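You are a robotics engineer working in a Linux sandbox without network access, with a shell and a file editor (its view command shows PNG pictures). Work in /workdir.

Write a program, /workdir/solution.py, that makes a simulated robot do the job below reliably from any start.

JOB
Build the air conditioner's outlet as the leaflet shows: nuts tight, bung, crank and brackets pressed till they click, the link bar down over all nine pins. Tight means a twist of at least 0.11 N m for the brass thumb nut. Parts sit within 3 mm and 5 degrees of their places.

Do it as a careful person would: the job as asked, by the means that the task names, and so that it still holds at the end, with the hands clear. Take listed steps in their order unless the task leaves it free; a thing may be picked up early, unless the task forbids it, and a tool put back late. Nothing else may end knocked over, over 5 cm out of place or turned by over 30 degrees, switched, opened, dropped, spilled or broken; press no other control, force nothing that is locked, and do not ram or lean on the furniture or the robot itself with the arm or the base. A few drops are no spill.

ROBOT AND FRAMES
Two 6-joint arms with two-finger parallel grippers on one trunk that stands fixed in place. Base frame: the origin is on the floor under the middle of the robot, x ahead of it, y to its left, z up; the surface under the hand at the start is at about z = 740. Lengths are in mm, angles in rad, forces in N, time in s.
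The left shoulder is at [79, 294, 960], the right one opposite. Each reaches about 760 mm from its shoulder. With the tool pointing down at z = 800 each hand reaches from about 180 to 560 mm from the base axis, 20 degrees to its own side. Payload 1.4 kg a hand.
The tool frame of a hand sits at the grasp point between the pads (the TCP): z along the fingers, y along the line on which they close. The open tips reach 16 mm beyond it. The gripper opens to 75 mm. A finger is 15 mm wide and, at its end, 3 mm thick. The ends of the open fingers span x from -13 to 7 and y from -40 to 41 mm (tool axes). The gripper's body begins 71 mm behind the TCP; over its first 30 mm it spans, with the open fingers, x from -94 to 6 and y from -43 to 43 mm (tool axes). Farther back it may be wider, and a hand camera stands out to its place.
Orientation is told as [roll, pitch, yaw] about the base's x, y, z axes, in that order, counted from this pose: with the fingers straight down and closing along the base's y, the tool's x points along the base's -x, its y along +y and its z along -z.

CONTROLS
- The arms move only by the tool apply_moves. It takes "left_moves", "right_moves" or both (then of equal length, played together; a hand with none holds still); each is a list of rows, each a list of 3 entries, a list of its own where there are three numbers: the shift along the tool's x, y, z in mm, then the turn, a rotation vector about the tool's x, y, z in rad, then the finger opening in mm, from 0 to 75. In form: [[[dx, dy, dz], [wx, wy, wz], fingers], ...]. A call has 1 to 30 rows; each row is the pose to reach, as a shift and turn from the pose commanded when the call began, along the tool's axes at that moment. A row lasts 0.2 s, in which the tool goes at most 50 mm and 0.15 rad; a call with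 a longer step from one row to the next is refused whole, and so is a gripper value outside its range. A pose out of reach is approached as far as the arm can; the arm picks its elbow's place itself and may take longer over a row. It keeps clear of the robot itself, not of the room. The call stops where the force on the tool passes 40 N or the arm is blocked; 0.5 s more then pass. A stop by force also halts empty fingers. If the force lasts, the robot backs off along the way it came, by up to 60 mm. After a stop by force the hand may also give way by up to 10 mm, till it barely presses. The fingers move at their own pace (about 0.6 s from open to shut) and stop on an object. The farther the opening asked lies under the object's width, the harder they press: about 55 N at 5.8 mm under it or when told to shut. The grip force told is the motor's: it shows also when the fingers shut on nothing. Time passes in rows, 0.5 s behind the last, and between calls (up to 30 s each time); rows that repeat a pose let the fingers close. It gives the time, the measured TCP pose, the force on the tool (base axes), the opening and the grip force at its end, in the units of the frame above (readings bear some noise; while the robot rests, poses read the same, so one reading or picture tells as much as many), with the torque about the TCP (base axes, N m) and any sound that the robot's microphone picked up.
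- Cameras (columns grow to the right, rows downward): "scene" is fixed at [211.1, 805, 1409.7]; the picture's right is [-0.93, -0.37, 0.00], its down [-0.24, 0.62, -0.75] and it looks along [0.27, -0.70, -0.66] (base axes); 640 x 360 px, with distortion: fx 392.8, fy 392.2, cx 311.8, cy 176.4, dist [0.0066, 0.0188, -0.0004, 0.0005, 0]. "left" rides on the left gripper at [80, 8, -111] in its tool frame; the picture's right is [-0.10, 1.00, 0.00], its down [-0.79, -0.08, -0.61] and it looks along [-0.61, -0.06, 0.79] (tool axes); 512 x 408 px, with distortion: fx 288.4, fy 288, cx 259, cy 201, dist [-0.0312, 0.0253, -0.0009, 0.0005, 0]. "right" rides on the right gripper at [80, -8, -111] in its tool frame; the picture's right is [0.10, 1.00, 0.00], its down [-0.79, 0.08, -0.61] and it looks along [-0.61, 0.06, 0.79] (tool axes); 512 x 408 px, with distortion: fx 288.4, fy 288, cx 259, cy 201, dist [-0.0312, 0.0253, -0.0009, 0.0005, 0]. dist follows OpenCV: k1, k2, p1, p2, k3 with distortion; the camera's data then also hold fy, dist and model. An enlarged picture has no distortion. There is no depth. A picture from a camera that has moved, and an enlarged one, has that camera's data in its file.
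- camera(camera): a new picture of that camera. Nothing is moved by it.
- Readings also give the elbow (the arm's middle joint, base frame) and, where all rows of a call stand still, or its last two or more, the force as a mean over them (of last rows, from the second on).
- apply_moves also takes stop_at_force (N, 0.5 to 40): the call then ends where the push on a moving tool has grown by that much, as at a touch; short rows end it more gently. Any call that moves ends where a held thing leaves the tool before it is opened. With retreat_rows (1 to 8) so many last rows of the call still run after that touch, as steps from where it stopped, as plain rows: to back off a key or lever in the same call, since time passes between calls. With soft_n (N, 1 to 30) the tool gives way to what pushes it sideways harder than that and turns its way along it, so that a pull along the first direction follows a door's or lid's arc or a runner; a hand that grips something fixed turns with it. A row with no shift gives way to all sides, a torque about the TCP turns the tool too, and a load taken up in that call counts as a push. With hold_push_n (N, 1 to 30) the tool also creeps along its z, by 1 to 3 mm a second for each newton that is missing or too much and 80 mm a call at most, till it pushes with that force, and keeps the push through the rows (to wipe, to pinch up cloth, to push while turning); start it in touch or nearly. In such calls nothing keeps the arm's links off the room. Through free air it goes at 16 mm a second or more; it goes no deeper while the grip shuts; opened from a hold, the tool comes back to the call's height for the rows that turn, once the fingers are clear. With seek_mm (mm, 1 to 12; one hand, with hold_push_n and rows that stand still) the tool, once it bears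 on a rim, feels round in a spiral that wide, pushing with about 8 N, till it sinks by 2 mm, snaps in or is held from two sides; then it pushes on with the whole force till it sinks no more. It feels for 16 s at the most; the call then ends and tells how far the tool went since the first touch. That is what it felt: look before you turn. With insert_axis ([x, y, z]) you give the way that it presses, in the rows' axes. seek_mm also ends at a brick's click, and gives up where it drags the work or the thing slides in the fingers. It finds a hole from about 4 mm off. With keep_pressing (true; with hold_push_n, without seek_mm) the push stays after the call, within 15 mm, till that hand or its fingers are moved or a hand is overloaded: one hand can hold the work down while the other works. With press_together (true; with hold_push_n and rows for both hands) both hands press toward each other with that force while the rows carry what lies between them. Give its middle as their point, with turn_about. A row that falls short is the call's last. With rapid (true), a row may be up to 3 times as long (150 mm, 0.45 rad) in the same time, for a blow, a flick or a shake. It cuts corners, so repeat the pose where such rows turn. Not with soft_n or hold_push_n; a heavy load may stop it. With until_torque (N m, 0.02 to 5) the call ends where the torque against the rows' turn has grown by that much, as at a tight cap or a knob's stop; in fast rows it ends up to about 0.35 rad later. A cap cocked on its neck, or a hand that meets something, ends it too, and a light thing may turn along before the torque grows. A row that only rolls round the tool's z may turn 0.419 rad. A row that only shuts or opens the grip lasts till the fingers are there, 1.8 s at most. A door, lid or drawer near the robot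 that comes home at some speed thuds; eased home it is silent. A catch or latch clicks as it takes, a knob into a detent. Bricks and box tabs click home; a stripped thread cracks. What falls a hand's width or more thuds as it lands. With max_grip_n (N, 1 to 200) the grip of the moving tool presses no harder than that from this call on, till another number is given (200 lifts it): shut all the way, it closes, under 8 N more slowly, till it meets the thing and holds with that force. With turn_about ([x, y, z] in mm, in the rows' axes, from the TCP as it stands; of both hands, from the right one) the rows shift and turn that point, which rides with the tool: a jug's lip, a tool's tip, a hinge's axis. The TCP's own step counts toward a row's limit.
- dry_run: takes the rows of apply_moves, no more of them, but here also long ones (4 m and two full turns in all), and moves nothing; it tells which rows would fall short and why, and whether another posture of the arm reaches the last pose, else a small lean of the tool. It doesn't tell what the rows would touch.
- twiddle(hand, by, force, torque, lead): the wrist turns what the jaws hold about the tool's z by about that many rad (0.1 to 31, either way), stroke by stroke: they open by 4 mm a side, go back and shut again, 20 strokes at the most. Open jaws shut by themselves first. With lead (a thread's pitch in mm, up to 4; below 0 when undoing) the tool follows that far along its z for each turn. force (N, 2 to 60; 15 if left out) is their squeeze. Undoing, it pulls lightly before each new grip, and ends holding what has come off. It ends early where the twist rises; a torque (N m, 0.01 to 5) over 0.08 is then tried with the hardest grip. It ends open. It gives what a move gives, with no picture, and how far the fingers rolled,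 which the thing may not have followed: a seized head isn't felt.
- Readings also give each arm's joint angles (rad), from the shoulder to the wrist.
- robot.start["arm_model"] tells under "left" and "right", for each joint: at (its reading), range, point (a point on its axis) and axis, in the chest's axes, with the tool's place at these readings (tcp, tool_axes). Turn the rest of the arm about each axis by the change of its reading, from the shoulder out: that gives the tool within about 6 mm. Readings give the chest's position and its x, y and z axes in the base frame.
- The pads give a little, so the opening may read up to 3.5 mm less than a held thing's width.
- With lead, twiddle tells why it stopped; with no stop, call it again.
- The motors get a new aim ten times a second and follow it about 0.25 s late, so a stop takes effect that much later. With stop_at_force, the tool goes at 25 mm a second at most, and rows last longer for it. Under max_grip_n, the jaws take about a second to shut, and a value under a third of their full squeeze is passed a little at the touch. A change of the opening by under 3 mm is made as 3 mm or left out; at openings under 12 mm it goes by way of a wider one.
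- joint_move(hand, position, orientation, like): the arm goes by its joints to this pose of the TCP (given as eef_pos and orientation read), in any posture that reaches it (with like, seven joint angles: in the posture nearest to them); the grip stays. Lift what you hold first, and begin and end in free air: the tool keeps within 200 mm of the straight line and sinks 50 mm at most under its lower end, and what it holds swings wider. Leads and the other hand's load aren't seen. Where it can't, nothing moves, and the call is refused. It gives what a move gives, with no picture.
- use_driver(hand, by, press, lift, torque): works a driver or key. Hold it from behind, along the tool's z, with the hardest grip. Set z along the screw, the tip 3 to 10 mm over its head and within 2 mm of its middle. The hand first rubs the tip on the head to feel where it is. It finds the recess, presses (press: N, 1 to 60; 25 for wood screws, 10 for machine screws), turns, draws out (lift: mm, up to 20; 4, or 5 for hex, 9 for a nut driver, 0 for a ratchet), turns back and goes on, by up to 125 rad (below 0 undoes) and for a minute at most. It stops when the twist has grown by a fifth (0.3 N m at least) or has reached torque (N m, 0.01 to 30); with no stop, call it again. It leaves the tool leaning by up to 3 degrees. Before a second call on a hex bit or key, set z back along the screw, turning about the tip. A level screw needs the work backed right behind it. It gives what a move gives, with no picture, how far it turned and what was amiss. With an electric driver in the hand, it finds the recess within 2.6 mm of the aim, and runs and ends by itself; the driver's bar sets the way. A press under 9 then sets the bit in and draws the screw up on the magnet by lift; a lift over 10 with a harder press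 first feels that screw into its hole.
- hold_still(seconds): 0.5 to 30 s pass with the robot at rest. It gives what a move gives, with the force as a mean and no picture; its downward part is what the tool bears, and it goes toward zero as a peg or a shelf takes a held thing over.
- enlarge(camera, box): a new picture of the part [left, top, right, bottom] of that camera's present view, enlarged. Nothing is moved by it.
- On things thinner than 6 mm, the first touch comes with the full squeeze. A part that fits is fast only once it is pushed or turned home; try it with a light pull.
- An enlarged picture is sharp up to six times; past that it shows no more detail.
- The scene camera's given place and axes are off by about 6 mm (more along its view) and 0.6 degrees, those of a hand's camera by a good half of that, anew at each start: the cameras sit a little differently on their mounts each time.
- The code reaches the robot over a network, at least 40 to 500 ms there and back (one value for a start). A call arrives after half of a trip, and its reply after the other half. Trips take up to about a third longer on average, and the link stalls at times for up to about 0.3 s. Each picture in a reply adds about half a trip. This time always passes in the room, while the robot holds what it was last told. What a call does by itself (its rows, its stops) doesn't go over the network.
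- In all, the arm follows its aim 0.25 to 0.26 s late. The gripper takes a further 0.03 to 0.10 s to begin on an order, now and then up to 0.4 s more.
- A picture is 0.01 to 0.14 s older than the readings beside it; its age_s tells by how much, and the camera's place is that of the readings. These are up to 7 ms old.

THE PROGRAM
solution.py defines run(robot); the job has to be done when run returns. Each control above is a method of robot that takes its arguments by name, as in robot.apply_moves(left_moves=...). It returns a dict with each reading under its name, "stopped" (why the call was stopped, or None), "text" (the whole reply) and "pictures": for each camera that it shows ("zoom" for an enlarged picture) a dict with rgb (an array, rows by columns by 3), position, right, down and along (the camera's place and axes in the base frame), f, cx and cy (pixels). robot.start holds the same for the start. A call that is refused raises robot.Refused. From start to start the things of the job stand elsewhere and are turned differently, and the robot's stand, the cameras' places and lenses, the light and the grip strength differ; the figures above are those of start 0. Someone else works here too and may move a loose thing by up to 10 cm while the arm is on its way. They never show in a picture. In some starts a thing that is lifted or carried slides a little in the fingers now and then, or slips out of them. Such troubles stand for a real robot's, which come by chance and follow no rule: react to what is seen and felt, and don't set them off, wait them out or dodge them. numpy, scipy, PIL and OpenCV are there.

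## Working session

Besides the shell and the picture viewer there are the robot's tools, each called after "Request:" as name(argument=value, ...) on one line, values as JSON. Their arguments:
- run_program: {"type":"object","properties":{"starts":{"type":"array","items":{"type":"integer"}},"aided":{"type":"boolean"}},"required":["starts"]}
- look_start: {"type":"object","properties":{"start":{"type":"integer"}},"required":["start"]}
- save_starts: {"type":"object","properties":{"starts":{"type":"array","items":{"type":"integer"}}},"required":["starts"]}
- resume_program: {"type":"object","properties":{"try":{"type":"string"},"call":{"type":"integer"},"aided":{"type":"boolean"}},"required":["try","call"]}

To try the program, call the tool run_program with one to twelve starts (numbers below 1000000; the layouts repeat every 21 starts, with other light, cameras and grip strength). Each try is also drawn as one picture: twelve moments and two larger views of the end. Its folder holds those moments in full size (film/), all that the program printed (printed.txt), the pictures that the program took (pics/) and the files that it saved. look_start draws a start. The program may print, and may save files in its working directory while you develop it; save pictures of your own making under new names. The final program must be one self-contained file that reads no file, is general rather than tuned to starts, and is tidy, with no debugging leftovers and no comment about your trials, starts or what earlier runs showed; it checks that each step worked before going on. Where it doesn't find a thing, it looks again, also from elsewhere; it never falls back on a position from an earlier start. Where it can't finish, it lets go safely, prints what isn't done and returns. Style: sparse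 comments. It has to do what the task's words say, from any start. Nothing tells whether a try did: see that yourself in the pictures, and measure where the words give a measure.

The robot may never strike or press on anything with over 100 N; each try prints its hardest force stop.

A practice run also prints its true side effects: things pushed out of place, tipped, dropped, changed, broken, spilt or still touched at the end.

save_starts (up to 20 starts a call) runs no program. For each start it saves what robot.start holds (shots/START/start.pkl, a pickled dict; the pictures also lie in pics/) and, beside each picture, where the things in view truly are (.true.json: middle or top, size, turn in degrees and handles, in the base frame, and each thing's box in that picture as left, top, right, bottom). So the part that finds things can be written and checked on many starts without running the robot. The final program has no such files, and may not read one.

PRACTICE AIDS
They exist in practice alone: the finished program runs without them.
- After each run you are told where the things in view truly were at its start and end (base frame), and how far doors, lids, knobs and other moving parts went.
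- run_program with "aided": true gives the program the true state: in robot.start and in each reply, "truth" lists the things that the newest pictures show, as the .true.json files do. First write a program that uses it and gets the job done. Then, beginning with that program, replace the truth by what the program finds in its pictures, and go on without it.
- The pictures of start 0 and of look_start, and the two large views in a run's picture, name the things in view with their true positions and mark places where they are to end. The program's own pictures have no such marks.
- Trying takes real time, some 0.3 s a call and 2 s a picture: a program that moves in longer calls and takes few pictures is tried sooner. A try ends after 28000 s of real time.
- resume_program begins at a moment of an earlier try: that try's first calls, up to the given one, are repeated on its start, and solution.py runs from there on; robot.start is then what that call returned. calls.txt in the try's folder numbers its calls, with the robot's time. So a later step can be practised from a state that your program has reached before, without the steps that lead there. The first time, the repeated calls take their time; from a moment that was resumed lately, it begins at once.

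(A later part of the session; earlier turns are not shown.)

```bash
cd /workdir && sed -n 401,800p src/job.py
```

```text
        thing.lodged = site.entry > 0
        if thing.lodged:
            T = self.planner.world(site)
            self.belief.put(thing, T @ leg.onto, (0.5, 0.5, 0.4, 0.4, 0.4, 2), T, site.anchor)

    def put_down(self, arm, leg, home, spare_seats):
        """Leaves the held part in a safe place, or else on what lies under it."""
        for refuge in self.planner.refuges(arm, leg, home, spare_seats):
            with contextlib.suppress(Trouble):
                return self.leave(arm, refuge)
            if not arm.held:
                return
        relief, T = self.planner.relief(), arm.pose()
        height = min(relief.over(apply(T @ arm.held.T, arm.held.kind.shape.points), 0), relief.room(T[None], arm.width)[0])
        arm.line(raised(T, -max(height, 0)), 4, 3)
        self.release(arm, leg.first_clear)

    def carry(self, thing, leg, spare_seats):
        """One pick and place; a part that sticks half way in is not lifted but pressed again."""
        arm, home = self.use(leg.hand), self.planner.home(thing)
        x, y, z = (thing.T - self.planner.world(leg.site))[:3, 3]
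        sticks = thing.kind in CLICKING and leg.site.anchor is self.scene.base and math.hypot(x, y) < 3 and z < leg.site.entry - 2.5
        try:
            self.grasp(arm, thing, leg)
            if sticks:
                self.press(arm)
                self.release(arm, leg.first_clear)
            else:
                self.lift(arm, leg)
                self.leave(arm, leg)
        except Trouble:
            self.planner.shun(leg)
            if arm.held:
                self.put_down(arm, leg, home, spare_seats)
            raise

    def drag(self, thing):
        """Sets a fingertip on the thing and draws it over the table, if there is a way to."""
        plan = self.planner.pull(thing, self.planner.shifts(thing))
        if plan is None:
            return False
        hand, opening, T, stroke = plan
        arm, touch = self.use(hand), inv(thing.T) @ T
        arm.fingers(opening)
        self.travel(arm, raised(T, 25))
        for rise in (10, 3):
            self.scene.see(arm.look(surroundings(thing.kind, thing.T, 15), 4), thing)
            self.hover(arm, raised(thing.T @ touch, rise))
        T = raised(thing.T @ touch, -6)
        if arm.line(T, 2, 4):
            arm.line(pose(stroke) @ T, 3, 4)
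        arm.line(raised(arm.pose(), 30), 5, 2)
        self.lost[thing.kind].append(thing.middle() + stroke / 2)
        self.scene.forget(thing)
        return True

    def slide(self, far):
        """Takes hold of the base and slides it that much nearer, if there is a way to."""
        base, plan = self.scene.base, self.planner.haul(far)
        if plan is None:
            return False
        hand, G, width = plan
        arm, opening = self.use(hand), self.planner.opening(base, base.T @ G, width)
        arm.fingers(opening)
        self.travel(arm, raised(base.T @ G, 45))
        for rise in (18, 0):
            if not self.sight(arm, base):
                raise Trouble('the base does not lie as it did')
            self.hover(arm, raised(base.T @ G, rise))
        self.hit(arm, base.T @ G)
        arm.fingers(0, max_grip_n=200)
        goal = T = shift(-far) @ base.T @ G
        for _ in range(3 * (abs(arm.width - width) < 4)):
            if not arm.line(T, 3, 4) or gap(goal, arm.pose())[0] < 2.5:
                break
            T = shift(*np.clip(goal - arm.pose(), -8, 8)[:2, 3]) @ T
        if abs(arm.width - width) < 4:
            self.belief.put(base, shift(*(arm.pose() - base.T @ G)[:2, 3]) @ base.T, (5, 5, 0.2, 0.05, 0.05, 3))
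        arm.line(arm.pose(), 3, 3)
        arm.fingers(opening, 2)
        arm.line(raised(arm.pose(), 45), 6, 2)
        self.sight(arm, base)
        for other in self.scene.all(RACK) + self.scene.loose(BAR) + self.scene.loose(LOUVRE):
            self.scene.forget(other)
        self.survey()
        return True

    def make_room(self):
        """The base is best moved while it is still bare; the rack that it pushes along must stay near its place."""
        nearest = max((rack.T[0, 3] + RACK.high[1] + BASE.high[1] - 40 for rack in self.scene.all(RACK)), default=0)
        for spare in (32, 0, 0, 0):
            try:
                far = min(self.planner.late_shortfall(spare) + 8, self.scene.base.T[0, 3] - nearest)
                if far <= 8 or not self.slide(far):
                    return
            except Trouble as trouble:
                print('again:', trouble)

    def way_out(self, thing, goal, spare_seats):
        """Where no usual grip serves: the leg of a rougher one, or None once the base or the part has been drawn nearer."""
        far = self.planner.shortfall(thing, goal)
        if far and self.slide(far + 8):
            return None
        leg = thing.kind in SMALL and self.planner.rough_leg(thing)
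        if not leg and self.drag(thing):
            return None
        leg = leg or self.planner.leg(thing, goal, spare_seats, give=6.0)
        if leg is None:
            raise Trouble('no grip reaches the %s and its place' % thing.kind.name)
        return leg

    # ------------------------------------------------------------ nuts

    def tighten(self, nut, seat):
        """Runs the nut down in light strokes, then draws it tight."""
        base = self.scene.base
        plan = self.planner.stroke(nut, apply(base.T @ seat, (0, 0, NUT_GRIP)))
        if plan is None:
            raise Trouble('there is no room to turn the nut')
        hand, pitch, pad, first, last = plan
        arm, height = self.use(hand), (nut.seat - seat)[2, 3]

        def stud():
            return (base.T @ seat)[:2, 3]

        def grip(yaw, at, lower=0.0):
            return aimed((*at, TABLE + seat[2, 3] + height + NUT_GRIP - lower), yaw, pitch) @ pose(-pad)

        def sweep(a, b, step):
            return np.linspace(a, b, math.ceil(abs(a - b) / step) + 1)[1:]

        def sight():
            nonlocal height
            if not self.sight(arm, base):
                raise Trouble('the base does not lie as it did')
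            sits = self.read_seat(arm, nut, raised(seat, height))
            self.belief.forget(nut)
            if sits is not None:
                height = (sits - seat)[2, 3]
            nut.seat = raised(seat, height)

        def let_go():
            arm.fingers(NUT_OPENING, 2)
            arm.line(raised(arm.pose(), 30), 8, 2)

        def seize(around):
            """Shuts the fingers lightly on the nut; they come down anew unless they are around it already."""
            for _ in range(3):
                if not around:
                    self.travel(arm, raised(grip(first, stud()), 25), NUT_OPENING)
                    sight()
                self.hover(arm, grip(first, stud()), 5)
                sight()
                if gap(arm.pose(), grip(first, stud()))[0] < 5:
                    self.hit(arm, grip(first, stud()))
                    if arm.fingers(0, max_grip_n=20) and 16.3 < arm.width < 20.5:
                        return
                let_go()
                around = False
            raise Trouble('the fingers did not close on the nut')

        def swung(since):
            return abs(wrap(heading(base.T) - since)) > 2.5 * DEG

        def wrench(yaws, at):
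            """Turns on with the hardest grip, leaning on the nut to hold the base; says whether the twist has risen enough."""
            def leaning(yaw, push):
                q = joints(hand, arm.aim(grip(yaw, at)))
                torque = push * arm.leverage(q, vec(*at, TABLE + seat[2, 3]))
                return forward(hand, q + torque * (1 / STIFFNESS + self.belief.flex(hand)))

            before = heading(base.T)
            arm.fingers(0, max_grip_n=200)
            arm.play([leaning(yaws[0], push) for push in np.linspace(2, LEAN, 8)])
            arm.play([leaning(yaw, LEAN) for yaw in yaws], until_torque=TIGHT)
            tight = 'torque grew' in arm.reply['text'] or arm.reply[hand + '_ft_torque'][2] > 1.7 * TIGHT
            arm.line(arm.pose(), 3, 3)
            let_go()
            self.sight(arm, base)
            return tight or swung(before)

        at, drift, facing, spans = None, np.zeros(2), heading(base.T), []
        for _ in range(int(3600 / (first - last)) + 8):
            seize(at is not None)
            if at is not None:
                # A stroke that dragged the base is steered the other way next time; one that swung it met a snug nut.
                drift = np.clip(drift + 0.6 * (stud() - at), -3, 3)
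                spans = spans or list(WRENCHES) * bool(swung(facing) and height < SNUG_AT)
            at, facing, now = stud(), heading(base.T), first
            if not spans:
                free = arm.play([arm.aim(grip(yaw, at - drift * (first - yaw) / (first - last), (first - yaw) / 360))
                                 for yaw in sweep(first, last, 7)], until_torque=TIGHT / 2)
                now = first - wrap(first - heading(arm.pose() @ DOWN) / DEG - 90, 360) - 90
                height -= (first - now) / 360
                spans = list(WRENCHES) * bool(not free and height < SNUG_AT)
            if spans and (now == first or now - spans[0] > last):
                nut.fast, at = wrench(sweep(now + 1.5, max(now - spans.pop(0), last), 1.5), at), None
                if nut.fast:
                    return
            else:
                arm.fingers(NUT_OPENING)
                arm.play([arm.aim(grip(yaw, stud())) for yaw in sweep(now, first, 7.5)])
        raise Trouble('the nut does not come tight')

    # ------------------------------------------------------------ steps

    def occupant(self, task):
        return next((t for t in self.scene.all(task.kind) if t.seat is not None and gap(t.seat, task.seat)[0] < 12), None)

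    def done(self, task):
        thing = self.occupant(task)
        return thing is not None and (thing.fast or task.kind not in CLICKING + (NUT,))

    def target(self, task):
        """The task's seat; the crank's follows the motor, which has some play on its studs."""
        motor = self.occupant(TASKS[1])
        if task.kind is CRANK and motor:
            self.settle(nearest_hand(motor.middle()), motor, motor.seat, motor.seat)
            return shift(*motor.seat[:2, 3], task.seat[2, 3])
        return task.seat

    def settle(self, hand, thing, guess, seat, trusting=False):
        """Measures a part on the base, and counts it as fitted or as loose; one that doesn't show may be trusted to sit."""
        thing.seat = guess
        sits = self.measure(hand, thing, guess, seat)
        sure = thing.fast or thing.kind is MOTOR and any(nut.fast for nut in self.scene.all(NUT)) or trusting and sits is None
        if not sure and (sits is None or thing.kind in CLICKING or not in_place(thing.kind, sits, seat)):
            thing.seat, thing.lodged = None, sits is not None
            self.belief.put(thing, self.scene.base.T @ (guess if sits is None else sits), (1, 1, 1, 1, 1, 2), on=self.scene.base)
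            raise Trouble('the %s does not sit in its place' % thing.kind.name)
        thing.seat = guess if sits is None else sits
        self.belief.forget(thing)

    def choose(self, kind, goal):
        """The loose part to take next, and a hand to look at it: one that lies on the base or will be hidden behind it goes first."""
        options = []
        for thing in self.scene.loose(kind):
            leg = self.planner.leg(thing, goal, detours=False)
            far = gap(thing.T, self.planner.world(goal))[0]
            p, base = thing.middle(), self.scene.base.T
            behind = p[0] > base[0, 3] and abs(apply(inv(base), p)[0]) < BASE.high[0]
            hand = leg.hand if leg else nearest_hand(p)
            options.append(((leg.cost if leg else 50) + far / 500 - 200 * self.scene.on_base(thing) - 100 * behind, thing, hand))
        return min(options, key=lambda o: o[0])[1:]

    def fit(self, task):
        """Brings the task's part into its place; says False if the vanes must be seen to first."""
        kind, thing, troubles = task.kind, None, 0
        goal = Site(self.target(task), self.scene.base, task.entry, 0)
        spare = [t.seat for t in TASKS if t.kind is kind and t is not task and not self.occupant(t)]
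        self.planner.shunned.clear()
        for _ in range(24):
            try:
                if kind is NUT and self.occupant(task):
                    self.tighten(self.occupant(task), task.seat)
                if self.done(task) or troubles > 8:
                    break
                if kind is VANE:
                    self.uncover()
                if thing not in self.scene.things:
                    self.search(kind)
                    if not self.scene.loose(kind):
                        raise Trouble('no %s is to be seen' % kind.name)
                    thing, hand = self.choose(kind, goal)
                self.inspect(thing, hand)
                leg = self.planner.leg(thing, goal, spare) or self.way_out(thing, goal, spare)
                if leg is None:
                    continue
                hand = leg.hand
                self.carry(thing, leg, spare)
                if leg.site is goal:
                    self.settle(hand, thing, raised(goal.T @ leg.onto, LEFT_AT[NUT] * (kind is NUT)), task.seat)
            except Trouble as trouble:
                print('again:', trouble)
                troubles += 1
                if thing and thing not in self.scene.things:
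                    self.lost[kind].append(vec(*thing.middle()[:2], TABLE))
                    thing = None
                if kind is BAR and not (thing and thing.lodged) and not self.recheck(VANE):
                    return False
        if not self.done(task):
            raise Trouble('the %s could not be fitted' % kind.name)
        if all(self.occupant(t) for t in TASKS if t.kind is kind):
            for other in self.scene.loose(kind):
                self.scene.forget(other)
        return True

    def recheck(self, kind):
        """Parts that only stand in their holes may have been turned or lifted since; says whether all still sit."""
        tasks = [t for t in TASKS if t.kind is kind]
        for task in tasks:
            thing = self.occupant(task)
            try:
                self.settle(self.busy[0], thing, thing.seat, task.seat)
            except Trouble as trouble:
                print('again:', trouble)
        return all(map(self.done, tasks))

    def uncover(self):
        """No vane is lifted while the link bar lies on them: it goes back on its rack first."""
        for bar in [t for t in self.scene.standing() if t.kind is BAR and t.middle()[2] > TABLE + 55]:
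            bar.seat, bar.lodged = None, True
            self.belief.put(bar, bar.T, (2, 2, 2, 1, 1, 1), on=self.scene.base)
            self.inspect(bar, nearest_hand(bar.middle()))
            sites = self.planner.sites(self.planner.relief(bar), BAR, bar.T, ())
            legs = [leg for leg in (self.planner.leg(bar, site, detours=False, give=1.5) for site in sites) if leg]
            if not legs:
                raise Trouble('the link bar cannot be taken off')
            self.carry(bar, min(legs, key=lambda leg: leg.cost), ())

    def turn_back(self, vane, task):
        """Turns a vane straight while its pin stays in the link bar."""
        goal = Site(task.seat, self.scene.base, task.entry, 0)
        leg = self.planner.leg(vane, goal, detours=False)
        if leg is None:
            raise Trouble('no grip reaches the vane')
        arm = self.use(leg.hand)
        self.grasp(arm, vane, leg)
        arm.line(self.planner.world(goal) @ inv(vane.T), 1.5, 6)
        self.release(arm, leg.last_clear)

    def align(self, trusting):
        """Says whether each vane's pin is in the link bar, and turns back the vanes that have been swung."""
        for task in [t for t in TASKS if t.kind is VANE]:
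            vane = self.occupant(task)
            for _ in range(3):
                try:
                    if vane.seat is None:
                        self.turn_back(vane, task)
                    self.settle(self.busy[0], vane, task.seat, task.seat, trusting)
                    break
                except Trouble as trouble:
                    print('again:', trouble)
                    if not vane.lodged or gap(vane.T @ VANE_PIN, self.scene.base.T @ task.seat @ VANE_PIN)[0] > 5.5:
                        break
            if not self.done(task):
                return False
        return True

    def assemble(self):
        """Takes the steps that are open; says whether the earlier ones have held."""
        for task in (t for t in TASKS if not self.done(t)):
            bar = task.kind is BAR
            if bar and not self.recheck(VANE) or not self.fit(task) or bar and not self.align(False):
                return False
        return self.recheck(BAR) and self.align(True)

    def run(self):
        try:
            self.use(None)
            self.survey(True)
            self.make_room()
            any(self.assemble() for _ in range(6))
        except (Trouble, self.refused) as trouble:
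            print('stopped:', trouble)
        for task in TASKS:
            if not self.done(task):
                print('not done:', task.kind.name)
        self.use(None)


def run(robot):
    Job(robot).run()
```

```bash
cd /workdir && grep -n "\.raw\|\.of\b\|\.edges\b\|self\.of\|'of'" src/{kin,see,parts,belief,arm,scene,plan,job,dbg}.py dev.py off.py mock.py | cut -c1-220; awk 'length($0)>125{print FILENAME":"FNR": "$0}' src/{kin,see,parts,belief,arm,scene,plan,job}.py
```

```text
src/see.py:17:        self.raw = img
src/see.py:124:        self.edges = E = np.vstack(edges)
src/see.py:127:        self.of = k = np.repeat(np.arange(len(E)), count)
src/see.py:145:        for name in ('of', 'at', 'tangent', 'points', 'length', 'n1', 'n2', 'rim', 'crease'):
src/dbg.py:30:    im=(255*(v.raw[:,:,::-1]/255.)**.75).astype(np.uint8)
dev.py:11:    im=view.raw[:,:,::-1]
dev.py:21:    im=view.raw[box[1]:box[3],box[0]:box[2],::-1]
dev.py:32:    im=sample(view.raw,view.project(apply(T,np.stack([xs,ys,0*xs],-1))))[:,:,::-1].copy()
dev.py:57:            E=make(**{**par,n:par[n]+1e-3}).edges
dev.py:58:            dP.append((E[S.of,:3]+S.at[:,None]*(E[S.of,3:6]-E[S.of,:3])-S.points)/1e-3)
off.py:29:        m=w>best; im[m]=sample(v.raw,uv)[m]; best=np.maximum(best,w)
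mock.py:106:                E=t.kind.shape.edges; E=E[E[:,12]>0]; a=0
src/see.py:262:                     d, g = edge_search(view.img, uv, n, reach, np.where(shape.rim[k], 1 if dark <= 0 else -1, dark * contour))
src/parts.py:33:     return Shape([turned([(2.7, 0), (3.88, 1.3), (3.88, 9.85)]), rod(9, 9.85, 11.85), moved(ACROSS, slab(blade, -1.24, 1.24)),
src/scene.py:24:     _, patch = cv2.connectedComponents(((out == BRASS) | (hue >= 27) & (hue < 34) & (sat > 0.75) & (val > 0.06)).astype(np.uint8))
src/scene.py:141:             if wider.worth > max(found.worth + better, least, 0.6) and wider.worth * wider.amount > gain * found.worth * found.amount:
src/scene.py:150:         """A long part looks alike all along, so only a picture of its end tells how it lies; says whether it lay as thought."""
src/scene.py:157:                 shown, blue = (mask & ~view.blocked for mask in (silhouette(kind.shape.solids, view, found.T), view.colours == BLUE))
src/scene.py:160:         poses = [thing.T @ shift(x) @ rot_z(yaw * DEG) for yaw in (0, 180)[:kind.turn // 180] for x in sorted(range(-120, 121, 10), key=abs)]
src/scene.py:264:                 mask &= sample(np.pad(self.table(), 1).astype(np.uint8), (p[..., 1::-1] - (GRID_Y[0], GRID_X[0])) / CELL + 1) > 0
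src/scene.py:273:                 known &= ~silhouette(other.kind.shape.solids, view, other.T, view.f[0] / (25 if other.kind is LEAFLET else 110))
src/scene.py:291:                     ground = [MAT] + [t.kind.colour for t, inside in self.beneath(p) if inside > -40 and t.kind.colour != colour]
src/scene.py:328:         outside, inside = (cv2.distanceTransform(m.astype(np.uint8), cv2.DIST_L2, 3) for m in (~blob.patch, blob.patch | ~blob.known))
src/scene.py:420:                 mistaken = [p for k, p in self.mistaken if k is kind and np.linalg.norm(thing.middle() - p) < 0.8 * kind.radius + 8]
src/scene.py:422:                 least = min(0.9 + 0.2 * len(mistaken), 1.3) if self.missing(kind) else 1.25 + 0.2 * len(mistaken) if apart else np.inf
src/scene.py:452:         blobs = [b for b in self.blobs(view, kind.colour, thing) if np.linalg.norm((b.p - thing.middle())[:2]) < kind.radius + 25]
src/plan.py:20:             [level(oblong(62, 86, -22, 22), -103), level(oblong(66, 98, -22, 22), -122), level(oblong(40, 80, -22, 22), -150)],
src/plan.py:42:                 cv2.fillConvexPoly(self.height, np.int32((apply(T, shape.well)[:, :2] - self.low)[:, ::-1] * 16), TABLE + 4, shift=4)
src/plan.py:71:         i = np.clip((pts[..., :2] - (self.low - 0.5).astype(np.float32)).astype(np.int32), 0, np.array(self.height.shape) - 1)
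src/plan.py:85:             out[i:i + 500] = self.over(CLOUD @ T[:, :3, :3].transpose(0, 2, 1) + T[:, None, :3, 3] + half * T[:, None, :3, 1], grade)
src/plan.py:102:     CRANK: [((0, 0, z), 13, STANDING, (0, 30, 60, 84, 96, 120, 150), 0) for z in (13, 17, 21, 29)] + [((0, 0, 17.5), 35, LYING, [0], 2)] +
src/plan.py:108:     VANE: [((0, y, z), 2.5, STANDING, [0], abs(y) / 30) for y, z in ((2, 46), (-3, 42), (-8, 40), (-13, 38), (-18, 35), (11, 42), (15, 36))] +
src/plan.py:110:           [((0, -1.7, z), 46.2, STANDING, [90], 1.5) for z in (25, 35)] + [((0, 0, 4.5), 7.8, STANDING, range(0, 180, 30), 3)] +
src/plan.py:111:           [((x * s, -1.7, 23), 46.2, STANDING, [90 + 5 * s], 2 + x / 2) for s in (1, -1) for x in (-1.5, -0.5, 0.5, 1.5, 2.5)],
src/plan.py:132:                 for pitch in sorted({*range(-180, 180, 10), -135, -45, 45, 55, 65, 135}) if kind in SMALL else range(-50, 51, 5):
src/plan.py:139:                             extra += 1.5 * any(abs(np.ptp(self.shut(near - 2 * way)) - nominal) > 1.2 for way in (UP, -G[2, :3]))
src/plan.py:182:                                                                ((3, 0), (25, 0), (40, 0), (52, 0), (58, 30), (65, 30)), (1, -1)):
src/plan.py:245:         cost = weight * (np.arccos(np.clip(-Ts[:, 2, 2], -1, 1)) / 0.75) ** 2 + np.interp(ease, (0.045, 0.1, 0.17), (2.3, 0.6, 0))
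src/plan.py:293:         up, down = ([within(joints(hand, arm.aim(raised(T, rise)))) for rise in np.linspace(0, need, math.ceil(need / 25) + 1)]
src/plan.py:327:         """The hand, the opening, a pose in which a fingertip bears on the thing, and the first of the moves that it can make."""
src/plan.py:461:         for wish in [(x, y * s) for x, y in ((330, 300), (450, 300), (330, 70), (450, 70)) for s in (1, -1)] * bool(len(cells)):
src/plan.py:481:             sites += [Site(shift(115, y, 4.7) @ rot_z(math.pi / 2), b, 10.3, 0.3) for b in self.scene.all(PARTS_BLOCK) for y in (-25, 25)]
src/plan.py:508:         """Legs to where the held part can be left the way up that it was; the best hole first, if that is better than any flat place."""
src/plan.py:519:                 options.append(leg._replace(site=site, onto=ontos[cost.argmin()], cost=min(cost.min(), 50 + site.cost), last_clear=leg.first_clear))
src/plan.py:532:         return sum((np.abs(Gs - G)[:, :3, :3].max((1, 2)) < 0.1 for h, G in self.shunned if h == hand), np.zeros(len(Gs))) ** 2
src/plan.py:551:                 unsure = sum(abs(np.ptp(Grips.shut(local - 2 * way)) - width) > 1.2 for way in vec(T[2, :3], (1, 0, 0), (-1, 0, 0)))
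src/plan.py:560:         sites = np.array([pose(spot) @ rot_z(a * DEG) @ lying for spot in self.clearings(relief, kind.radius + 5) for a in range(0, 360, 30)])
src/plan.py:595:                     fee = np.array([s.cost + sum(gap(self.world(s), T)[0] for T in (now, end)) / 700 for s in between])[:, None, None]
src/plan.py:605:                    total[s][h, g], grips.clear(thing.T @ S)[g], grips.clear(self.world(sites[s]) @ onto)[g], (list(SIDE)[h], grips.G[g]))
src/job.py:17: # A nut is drawn up to this twist, under this push, in turns of so many degrees, once it is no higher than this over its seat.
src/job.py:422:         sticks = thing.kind in CLICKING and leg.site.anchor is self.scene.base and math.hypot(x, y) < 3 and z < leg.site.entry - 2.5
src/job.py:566:             """Turns on with the hardest grip, leaning on the nut to hold the base; says whether the twist has risen enough."""
src/job.py:626:         sure = thing.fast or thing.kind is MOTOR and any(nut.fast for nut in self.scene.all(NUT)) or trusting and sits is None
src/job.py:629:             self.belief.put(thing, self.scene.base.T @ (guess if sits is None else sits), (1, 1, 1, 1, 1, 2), on=self.scene.base)
src/job.py:635:         """The loose part to take next, and a hand to look at it: one that lies on the base or will be hidden behind it goes first."""
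src/job.py:643:             options.append(((leg.cost if leg else 50) + far / 500 - 200 * self.scene.on_base(thing) - 100 * behind, thing, hand))
```

```bash
cd /workdir && sed -n 1,110p src/see.py; sed -n 1,25p src/kin.py
```

```text
# ---------------------------------------------------------------- pictures and edge models

class View:
    """An undistorted picture; T is where its camera is thought to be."""

    def __init__(self, picture, T):
        img = np.ascontiguousarray(picture['rgb'])
        self.f = vec(picture['f'], picture.get('fy', picture['f']))
        self.c = vec(picture['cx'], picture['cy']) - 0.5
        if picture.get('dist') is not None:
            K = np.array([[self.f[0], 0, self.c[0]], [0, self.f[1], self.c[1]], [0, 0, 1]])
            mx, my = cv2.initUndistortRectifyMap(K, np.array(picture['dist'], float), None, K,
                                                 img.shape[1::-1], cv2.CV_32FC1)
            img = cv2.remap(img, mx, my, cv2.INTER_CUBIC, borderMode=cv2.BORDER_REPLICATE)
        self.raw = img
        self.img = cv2.GaussianBlur(img.astype(np.float32), (0, 0), 0.8)
        self.h, self.w = img.shape[:2]
        self.T = T
        self.blocked = np.zeros((self.h, self.w), bool)
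        self.colours = self.load = self._grain = None

    def grain(self):
        """The edges' directions as doubled angles, nearly regardless of their contrast."""
        if self._grain is None:
            gx, gy = (cv2.Sobel(self.img, cv2.CV_32F, *d, scale=1 / 8) for d in ((1, 0), (0, 1)))
            xx, yy, xy = (gx * gx).mean(2), (gy * gy).mean(2), (gx * gy).mean(2)
            self._grain = np.dstack([xx - yy, 2 * xy]) / (xx + yy + 9)[..., None]
        return self._grain * ~self.blocked[..., None]

    def window(self, middle, half, size):
        """The geometry of a square cut from the picture and scaled to size, and its pixels here."""
        cut, scale = copy.copy(self), size / (2 * half)
        cut.f, cut.c, cut.w, cut.h = self.f * scale, (self.c - middle + half) * scale, size, size
        return cut, np.stack(np.meshgrid(*[np.arange(size)] * 2), -1) / scale + middle - half

    def pixels(self, local):
        return local[..., :2] / np.maximum(local[..., 2:], 1.0) * self.f + self.c

    def project(self, pts):
        return self.pixels(apply(inv(self.T), pts))

    def on_plane(self, uv, z):
        d = (np.asarray(uv, float) - self.c) / self.f
        d = np.concatenate([d, np.ones(d.shape[:-1] + (1,))], -1) @ self.T[:3, :3].T
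        return self.T[:3, 3] + d * ((z - self.T[2, 3]) / np.minimum(d[..., 2:], -0.02))

    def free(self, uv, margin=2):
        ok = ((uv > margin) & (uv < vec(self.w, self.h) - 1 - margin)).all(-1)
        i = np.where(ok[..., None], uv + 0.5, 0).astype(int)
        return ok & ~self.blocked[i[..., 1], i[..., 0]]


def sample(img, uv):
    uv = uv.astype(np.float32)
    return cv2.remap(img, uv[..., 0], uv[..., 1], cv2.INTER_LINEAR, borderMode=cv2.BORDER_REPLICATE)


def circle(r, n=24, at=(0, 0)):
    a = np.arange(n) * 2 * math.pi / n
    return np.stack([np.cos(a), np.sin(a)], 1) * r + at


def oblong(x0, x1, y0, y1, r=0.0):
    if r == 0:
        return np.array([[x1, y1], [x0, y1], [x0, y0], [x1, y0]], float)
    mids = [(x1 - r, y1 - r), (x0 + r, y1 - r), (x0 + r, y0 + r), (x1 - r, y0 + r)]
    a = np.arange(5) * math.pi / 8
    return np.concatenate([np.stack([np.cos(a + k * math.pi / 2), np.sin(a + k * math.pi / 2)], 1) * r + m
                           for k, m in enumerate(mids)])


def level(outline, z):
    return np.column_stack([outline, np.full(len(outline), float(z))])


def slab(outline, z0, z1):
    return [level(outline, z0), level(outline, z1)]


def block(x0, x1, y0, y1, z0, z1, r=0.0):
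    return slab(oblong(x0, x1, y0, y1, r), z0, z1)


def turned(profile, at=(0, 0), n=24):
    return [level(circle(r, n, at), z) for r, z in profile]


def rod(r, z0, z1, at=(0, 0)):
    return turned([(r, z0), (r, z1)], at)


def moved(T, rings):
    return [apply(T, r) for r in rings]


class Shape:
    """Convex solids, each a stack of rings, and the rims of holes in them; a well is a round hole that one can see into."""

    def __init__(self, solids, holes=(), step=2.0, well=None):
        self.solids, self.well = solids, well
        self.hulls = []
        edges = []
        for rings in solids:
            rings = np.array(rings)
            nxt = np.roll(rings, -1, 1)
            side = np.cross(nxt[1:] - rings[:-1], rings[1:] - nxt[:-1])
            side /= np.linalg.norm(side, axis=2, keepdims=True) + 1e-12
            top = unit(np.cross(rings[-1], nxt[-1]).sum(0))
import collections
import contextlib
import copy
import functools
import itertools
import math
import numpy as np
import cv2
from scipy.spatial.transform import Rotation

DEG = math.pi / 180
TABLE = 740.0
MM_DEG = np.array([1, 1, 1, DEG, DEG, DEG])
UP = np.array([0.0, 0.0, 1.0])
SIDE = {'left': 1.0, 'right': -1.0}


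# ---------------------------------------------------------------- poses

def vec(*a):
    return np.array(a, float)


def unit(v):
    return v / max(np.linalg.norm(v), 1e-12)
```

```bash
cd /workdir && sed -n 120,150p src/see.py; awk 'length($0)>120 && length($0)<=125{print FILENAME":"FNR": "$0}' src/{kin,see,parts,belief,arm,scene,plan,job}.py; sed -n 25,36p src/dbg.py
```

```text
        for rim in holes:
            nxt = np.roll(rim, -1, 0)
            n = np.tile(unit(np.cross(rim, nxt).sum(0)), (len(rim), 1))
            edges.append(np.column_stack([rim, nxt, n, n, np.ones(len(rim))]))
        self.edges = E = np.vstack(edges)
        length = np.linalg.norm(E[:, 3:6] - E[:, :3], axis=1)
        count = np.where(length > 0.15, np.ceil(length / step), 0).astype(int)
        self.of = k = np.repeat(np.arange(len(E)), count)
        self.at = (np.arange(len(k)) - np.repeat(np.cumsum(count) - count, count) + 0.5) / count[k]
        self.tangent = (E[k, 3:6] - E[k, :3]) / length[k, None]
        self.points = E[k, :3] + self.at[:, None] * (E[k, 3:6] - E[k, :3])
        self.length = length[k] / count[k]
        self.n1, self.n2, self.rim = E[k, 6:9], E[k, 9:12], E[k, 12] > 0
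        self.crease = (self.n1 * self.n2).sum(1) < 0.85
        self.corners = np.vstack([np.vstack(r) for r in solids])
        flush = np.zeros(len(k), bool)
        for a, b in ((self.n1, self.n2), (self.n2, self.n1)):
            beyond = self.points + 0.3 * (b - a * (a * b).sum(1, keepdims=True))
            flush |= self.crease & self.holds(beyond - 0.07 * a) & ~self.holds(beyond + 0.07 * a)
        self.keep(~flush)

    def holds(self, pts):
        return np.any([(pts @ normals.T < offsets).all(1) for normals, offsets in self.hulls], 0)

    def keep(self, which):
        for name in ('of', 'at', 'tangent', 'points', 'length', 'n1', 'n2', 'rim', 'crease'):
            setattr(self, name, getattr(self, name)[which])

    def hides(self, pts, eye, skin=0.12):
        hidden = np.zeros(len(pts), bool)
        for normals, offsets in self.hulls:
src/see.py:99:     """Convex solids, each a stack of rings, and the rims of holes in them; a well is a round hole that one can see into."""
src/see.py:233:     """The same for the outline of a patch; away tells how far each pixel lies outside it, and body is the shape's own."""
src/see.py:250:     """Refines T0 on the pictures' edges, or on a patch's outline; sigma is how far it may be off, in the pivot's axes."""
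src/see.py:319:                 share = 0.5 + 0.5 * np.average(sample(tint.astype(np.float32), inner)[0], weights=length[contour] + 1e-6)
src/see.py:339:             shifts = slides(view, uv, n, length * np.where(contour | shape.rim[k], 1, 0.4), spread, min(1 + 0.6 * rest, 6))
src/parts.py:44:     prongs = [[level(oblong(d - 5.9, 5.9 - d, y + d - 4.8, y + 4.8 - d), z) for d, z in ((0, 22.2), (0, 32.9), (2.1, 35))]
src/parts.py:62:     return Shape([rod(6.3, 0, 4.75), turned([(9.92, 4.75), (9.92, 13.05), (9.2, 14)])], [level(circle(2.8, 16), 14)], step=1)
src/parts.py:74:     return Shape([moved(ACROSS, slab(section, -186, 186)), block(186, 203, -5, 5, 0, 6), block(-203, -186, -5, 5, 0, 6)])
src/parts.py:149: VANE_BLOCK = Kind('vane block', vane_block_shape(), WOOD, turn=180, blur=(0.2, 0.2, 0.2, 0.1, 0.1, 0.1), scale_blur=0.003)
src/arm.py:99:             far, turn = np.max([gap(forward(self.hand, qa + (qb - qa) * t), forward(self.hand, qa + (qb - qa) * (t + 0.1)))
src/scene.py:20:     for colour, lo, hi, least in ((BRASS, 34, 62, 0.6), (ORANGE, 15, 28, 0.65), (ORANGE, 15, 26, 0.55), (RED, -15, 15, 0.5),
src/scene.py:140:             gain = 1.12 + 0.03 * wider.surprise + 0.01 * np.linalg.norm(wider.update[2][3:]) / DEG if wary else thing.held
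src/scene.py:191:         spread = (25, 25, 2, 2, 2, 4) if kind is LEAFLET else (14, 4, 5, 1.5, 1, 2) if aloft else (20, 20, 1.5, 0.5, 0.5, 4)
src/scene.py:288:                     masks.append((cv2.morphologyEx(np.uint8(index == i), cv2.MORPH_OPEN, disc(max(thin / mm, 1))), thin + 1))
src/scene.py:367:         pts = apply(self.base.T, np.stack(np.meshgrid(np.arange(-204, 205, 2), np.arange(-62, 63, 2), [5]), -1)[:, :, 0])
src/scene.py:373:         """A pale part on the pale plate shows only by its edges: the pose in line with p that best explains them, if any."""
src/scene.py:407:                 if any(f.worth > 1.3 and (silhouette(k.shape.solids, view, f.T) & blob.patch).sum() > 0.3 * blob.patch.sum()
src/plan.py:57:             cv2.fillConvexPoly(mask, cv2.convexHull(np.int32((corners[:, :2] - self.low - at)[:, ::-1] * 16)), 1, shift=4)
src/plan.py:84:             half = (np.broadcast_to(openings, len(Ts))[i:i + 500, None, None] * CLOUD_SIDE[:, None] / 2).astype(np.float32)
src/plan.py:149:         return np.minimum(np.minimum(16 - z, 7 - x), (x - np.interp(z, (-54, -33, -11.4, 16), (-96, -49, -26, -5.5))) * 0.8)
src/plan.py:164:         """For each grip, the width that the fingers must open past to come down over the part at T; inf if none will do."""
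src/plan.py:171:                 k = np.flatnonzero((Ts[:, 2, 2] < -0.3) & (np.abs(Ts[:, 2, 1]) < 0.45) & (clear == np.inf) & (widths < 62))
src/plan.py:405:         """The same for the long parts, which ask most of the arms' reach; up to spare mm are given for an easier grip."""
src/plan.py:517:                 cost = self.price(relief, arm.hand, T @ ontos @ inv(thing.T), widths, widths - leg.width + leg.first_clear)
src/plan.py:528:         """A grip that has failed, and those much like it, cost more from now on, and far more after each further failure."""
src/plan.py:538:         for yaw, pitch, roll, ahead in itertools.product(range(-180, 180, 10), (-30, -15, 0, 15, 30, 45, 55), (0, -15, 15),
src/plan.py:540:             T = lowest = aimed(thing.middle() + apply(rot_z(yaw * DEG), (ahead, 0, -3)), yaw, pitch, roll) @ shift(z=-11)
src/plan.py:572:                 options.append(Leg(hand, Gs[i], widths[i], apply(Gs[i], (0, 0, 11)), Site(there[total.argmin()], None, 0, 0),
src/plan.py:586:             last, last_like = self.prices(relief, kind, raised(end, LEFT_AT[kind]), weight=4.0 if kind in CLICKING else 2.0)
src/plan.py:598:                         onward = np.minimum(onward, (cost + carry + (cost + onward).min(0)).min((1, 2), keepdims=True) + fee)
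src/plan.py:599:                     total, sites, there = total + list(first + carry + cost + onward), sites + between, there + list(which)
src/job.py:39:     foot = level(oblong(kind.low[0], kind.high[0], kind.low[1], kind.high[1]) * (1 if kind in (BAR, LOUVRE) else 0.5), 0)
src/job.py:186:             if (thing.lodged or kind not in SMALL or guessed) and self.scene.see(view, thing, 0.62 if guessed else 0.7).good:
src/job.py:414:         height = min(relief.over(apply(T @ arm.held.T, arm.held.kind.shape.points), 0), relief.room(T[None], arm.width)[0])
src/job.py:500:         """Where no usual grip serves: the leg of a rougher one, or None once the base or the part has been drawn nearer."""
src/job.py:608:         return next((t for t in self.scene.all(task.kind) if t.seat is not None and gap(t.seat, task.seat)[0] < 12), None)
src/job.py:623:         """Measures a part on the base, and counts it as fitted or as loose; one that doesn't show may be trusted to sit."""
    _N['pic']+=1; _N['call']+=1; v.n=_N['pic']; v.items=[]
    if v.n>_N.get('limit',900): raise _TimeUp()
_FITS=[]
_wrap(Arm,'look',None,_look)
def _snap(v):
    im=(255*(v.raw[:,:,::-1]/255.)**.75).astype(np.uint8)
    for uv,good in v.items:
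        for p in uv[::2]: cv2.circle(im,tuple(np.round(p*8).astype(int)),5,(0,255,0) if good else (0,0,255),-1,cv2.LINE_AA,3)
    cv2.putText(im,str(v.n),(4,400),0,.6,(0,255,255),1); cv2.imwrite('v%03d.jpg'%v.n,im,[cv2.IMWRITE_JPEG_QUALITY,80])
def _see(f,S,v,t,least=.55,slip=None):
    if _N.get('quiet') or least==0: return
    T=v.T@inv(S.belief.mount(v.hand))@t.T if t.held else t.T
```

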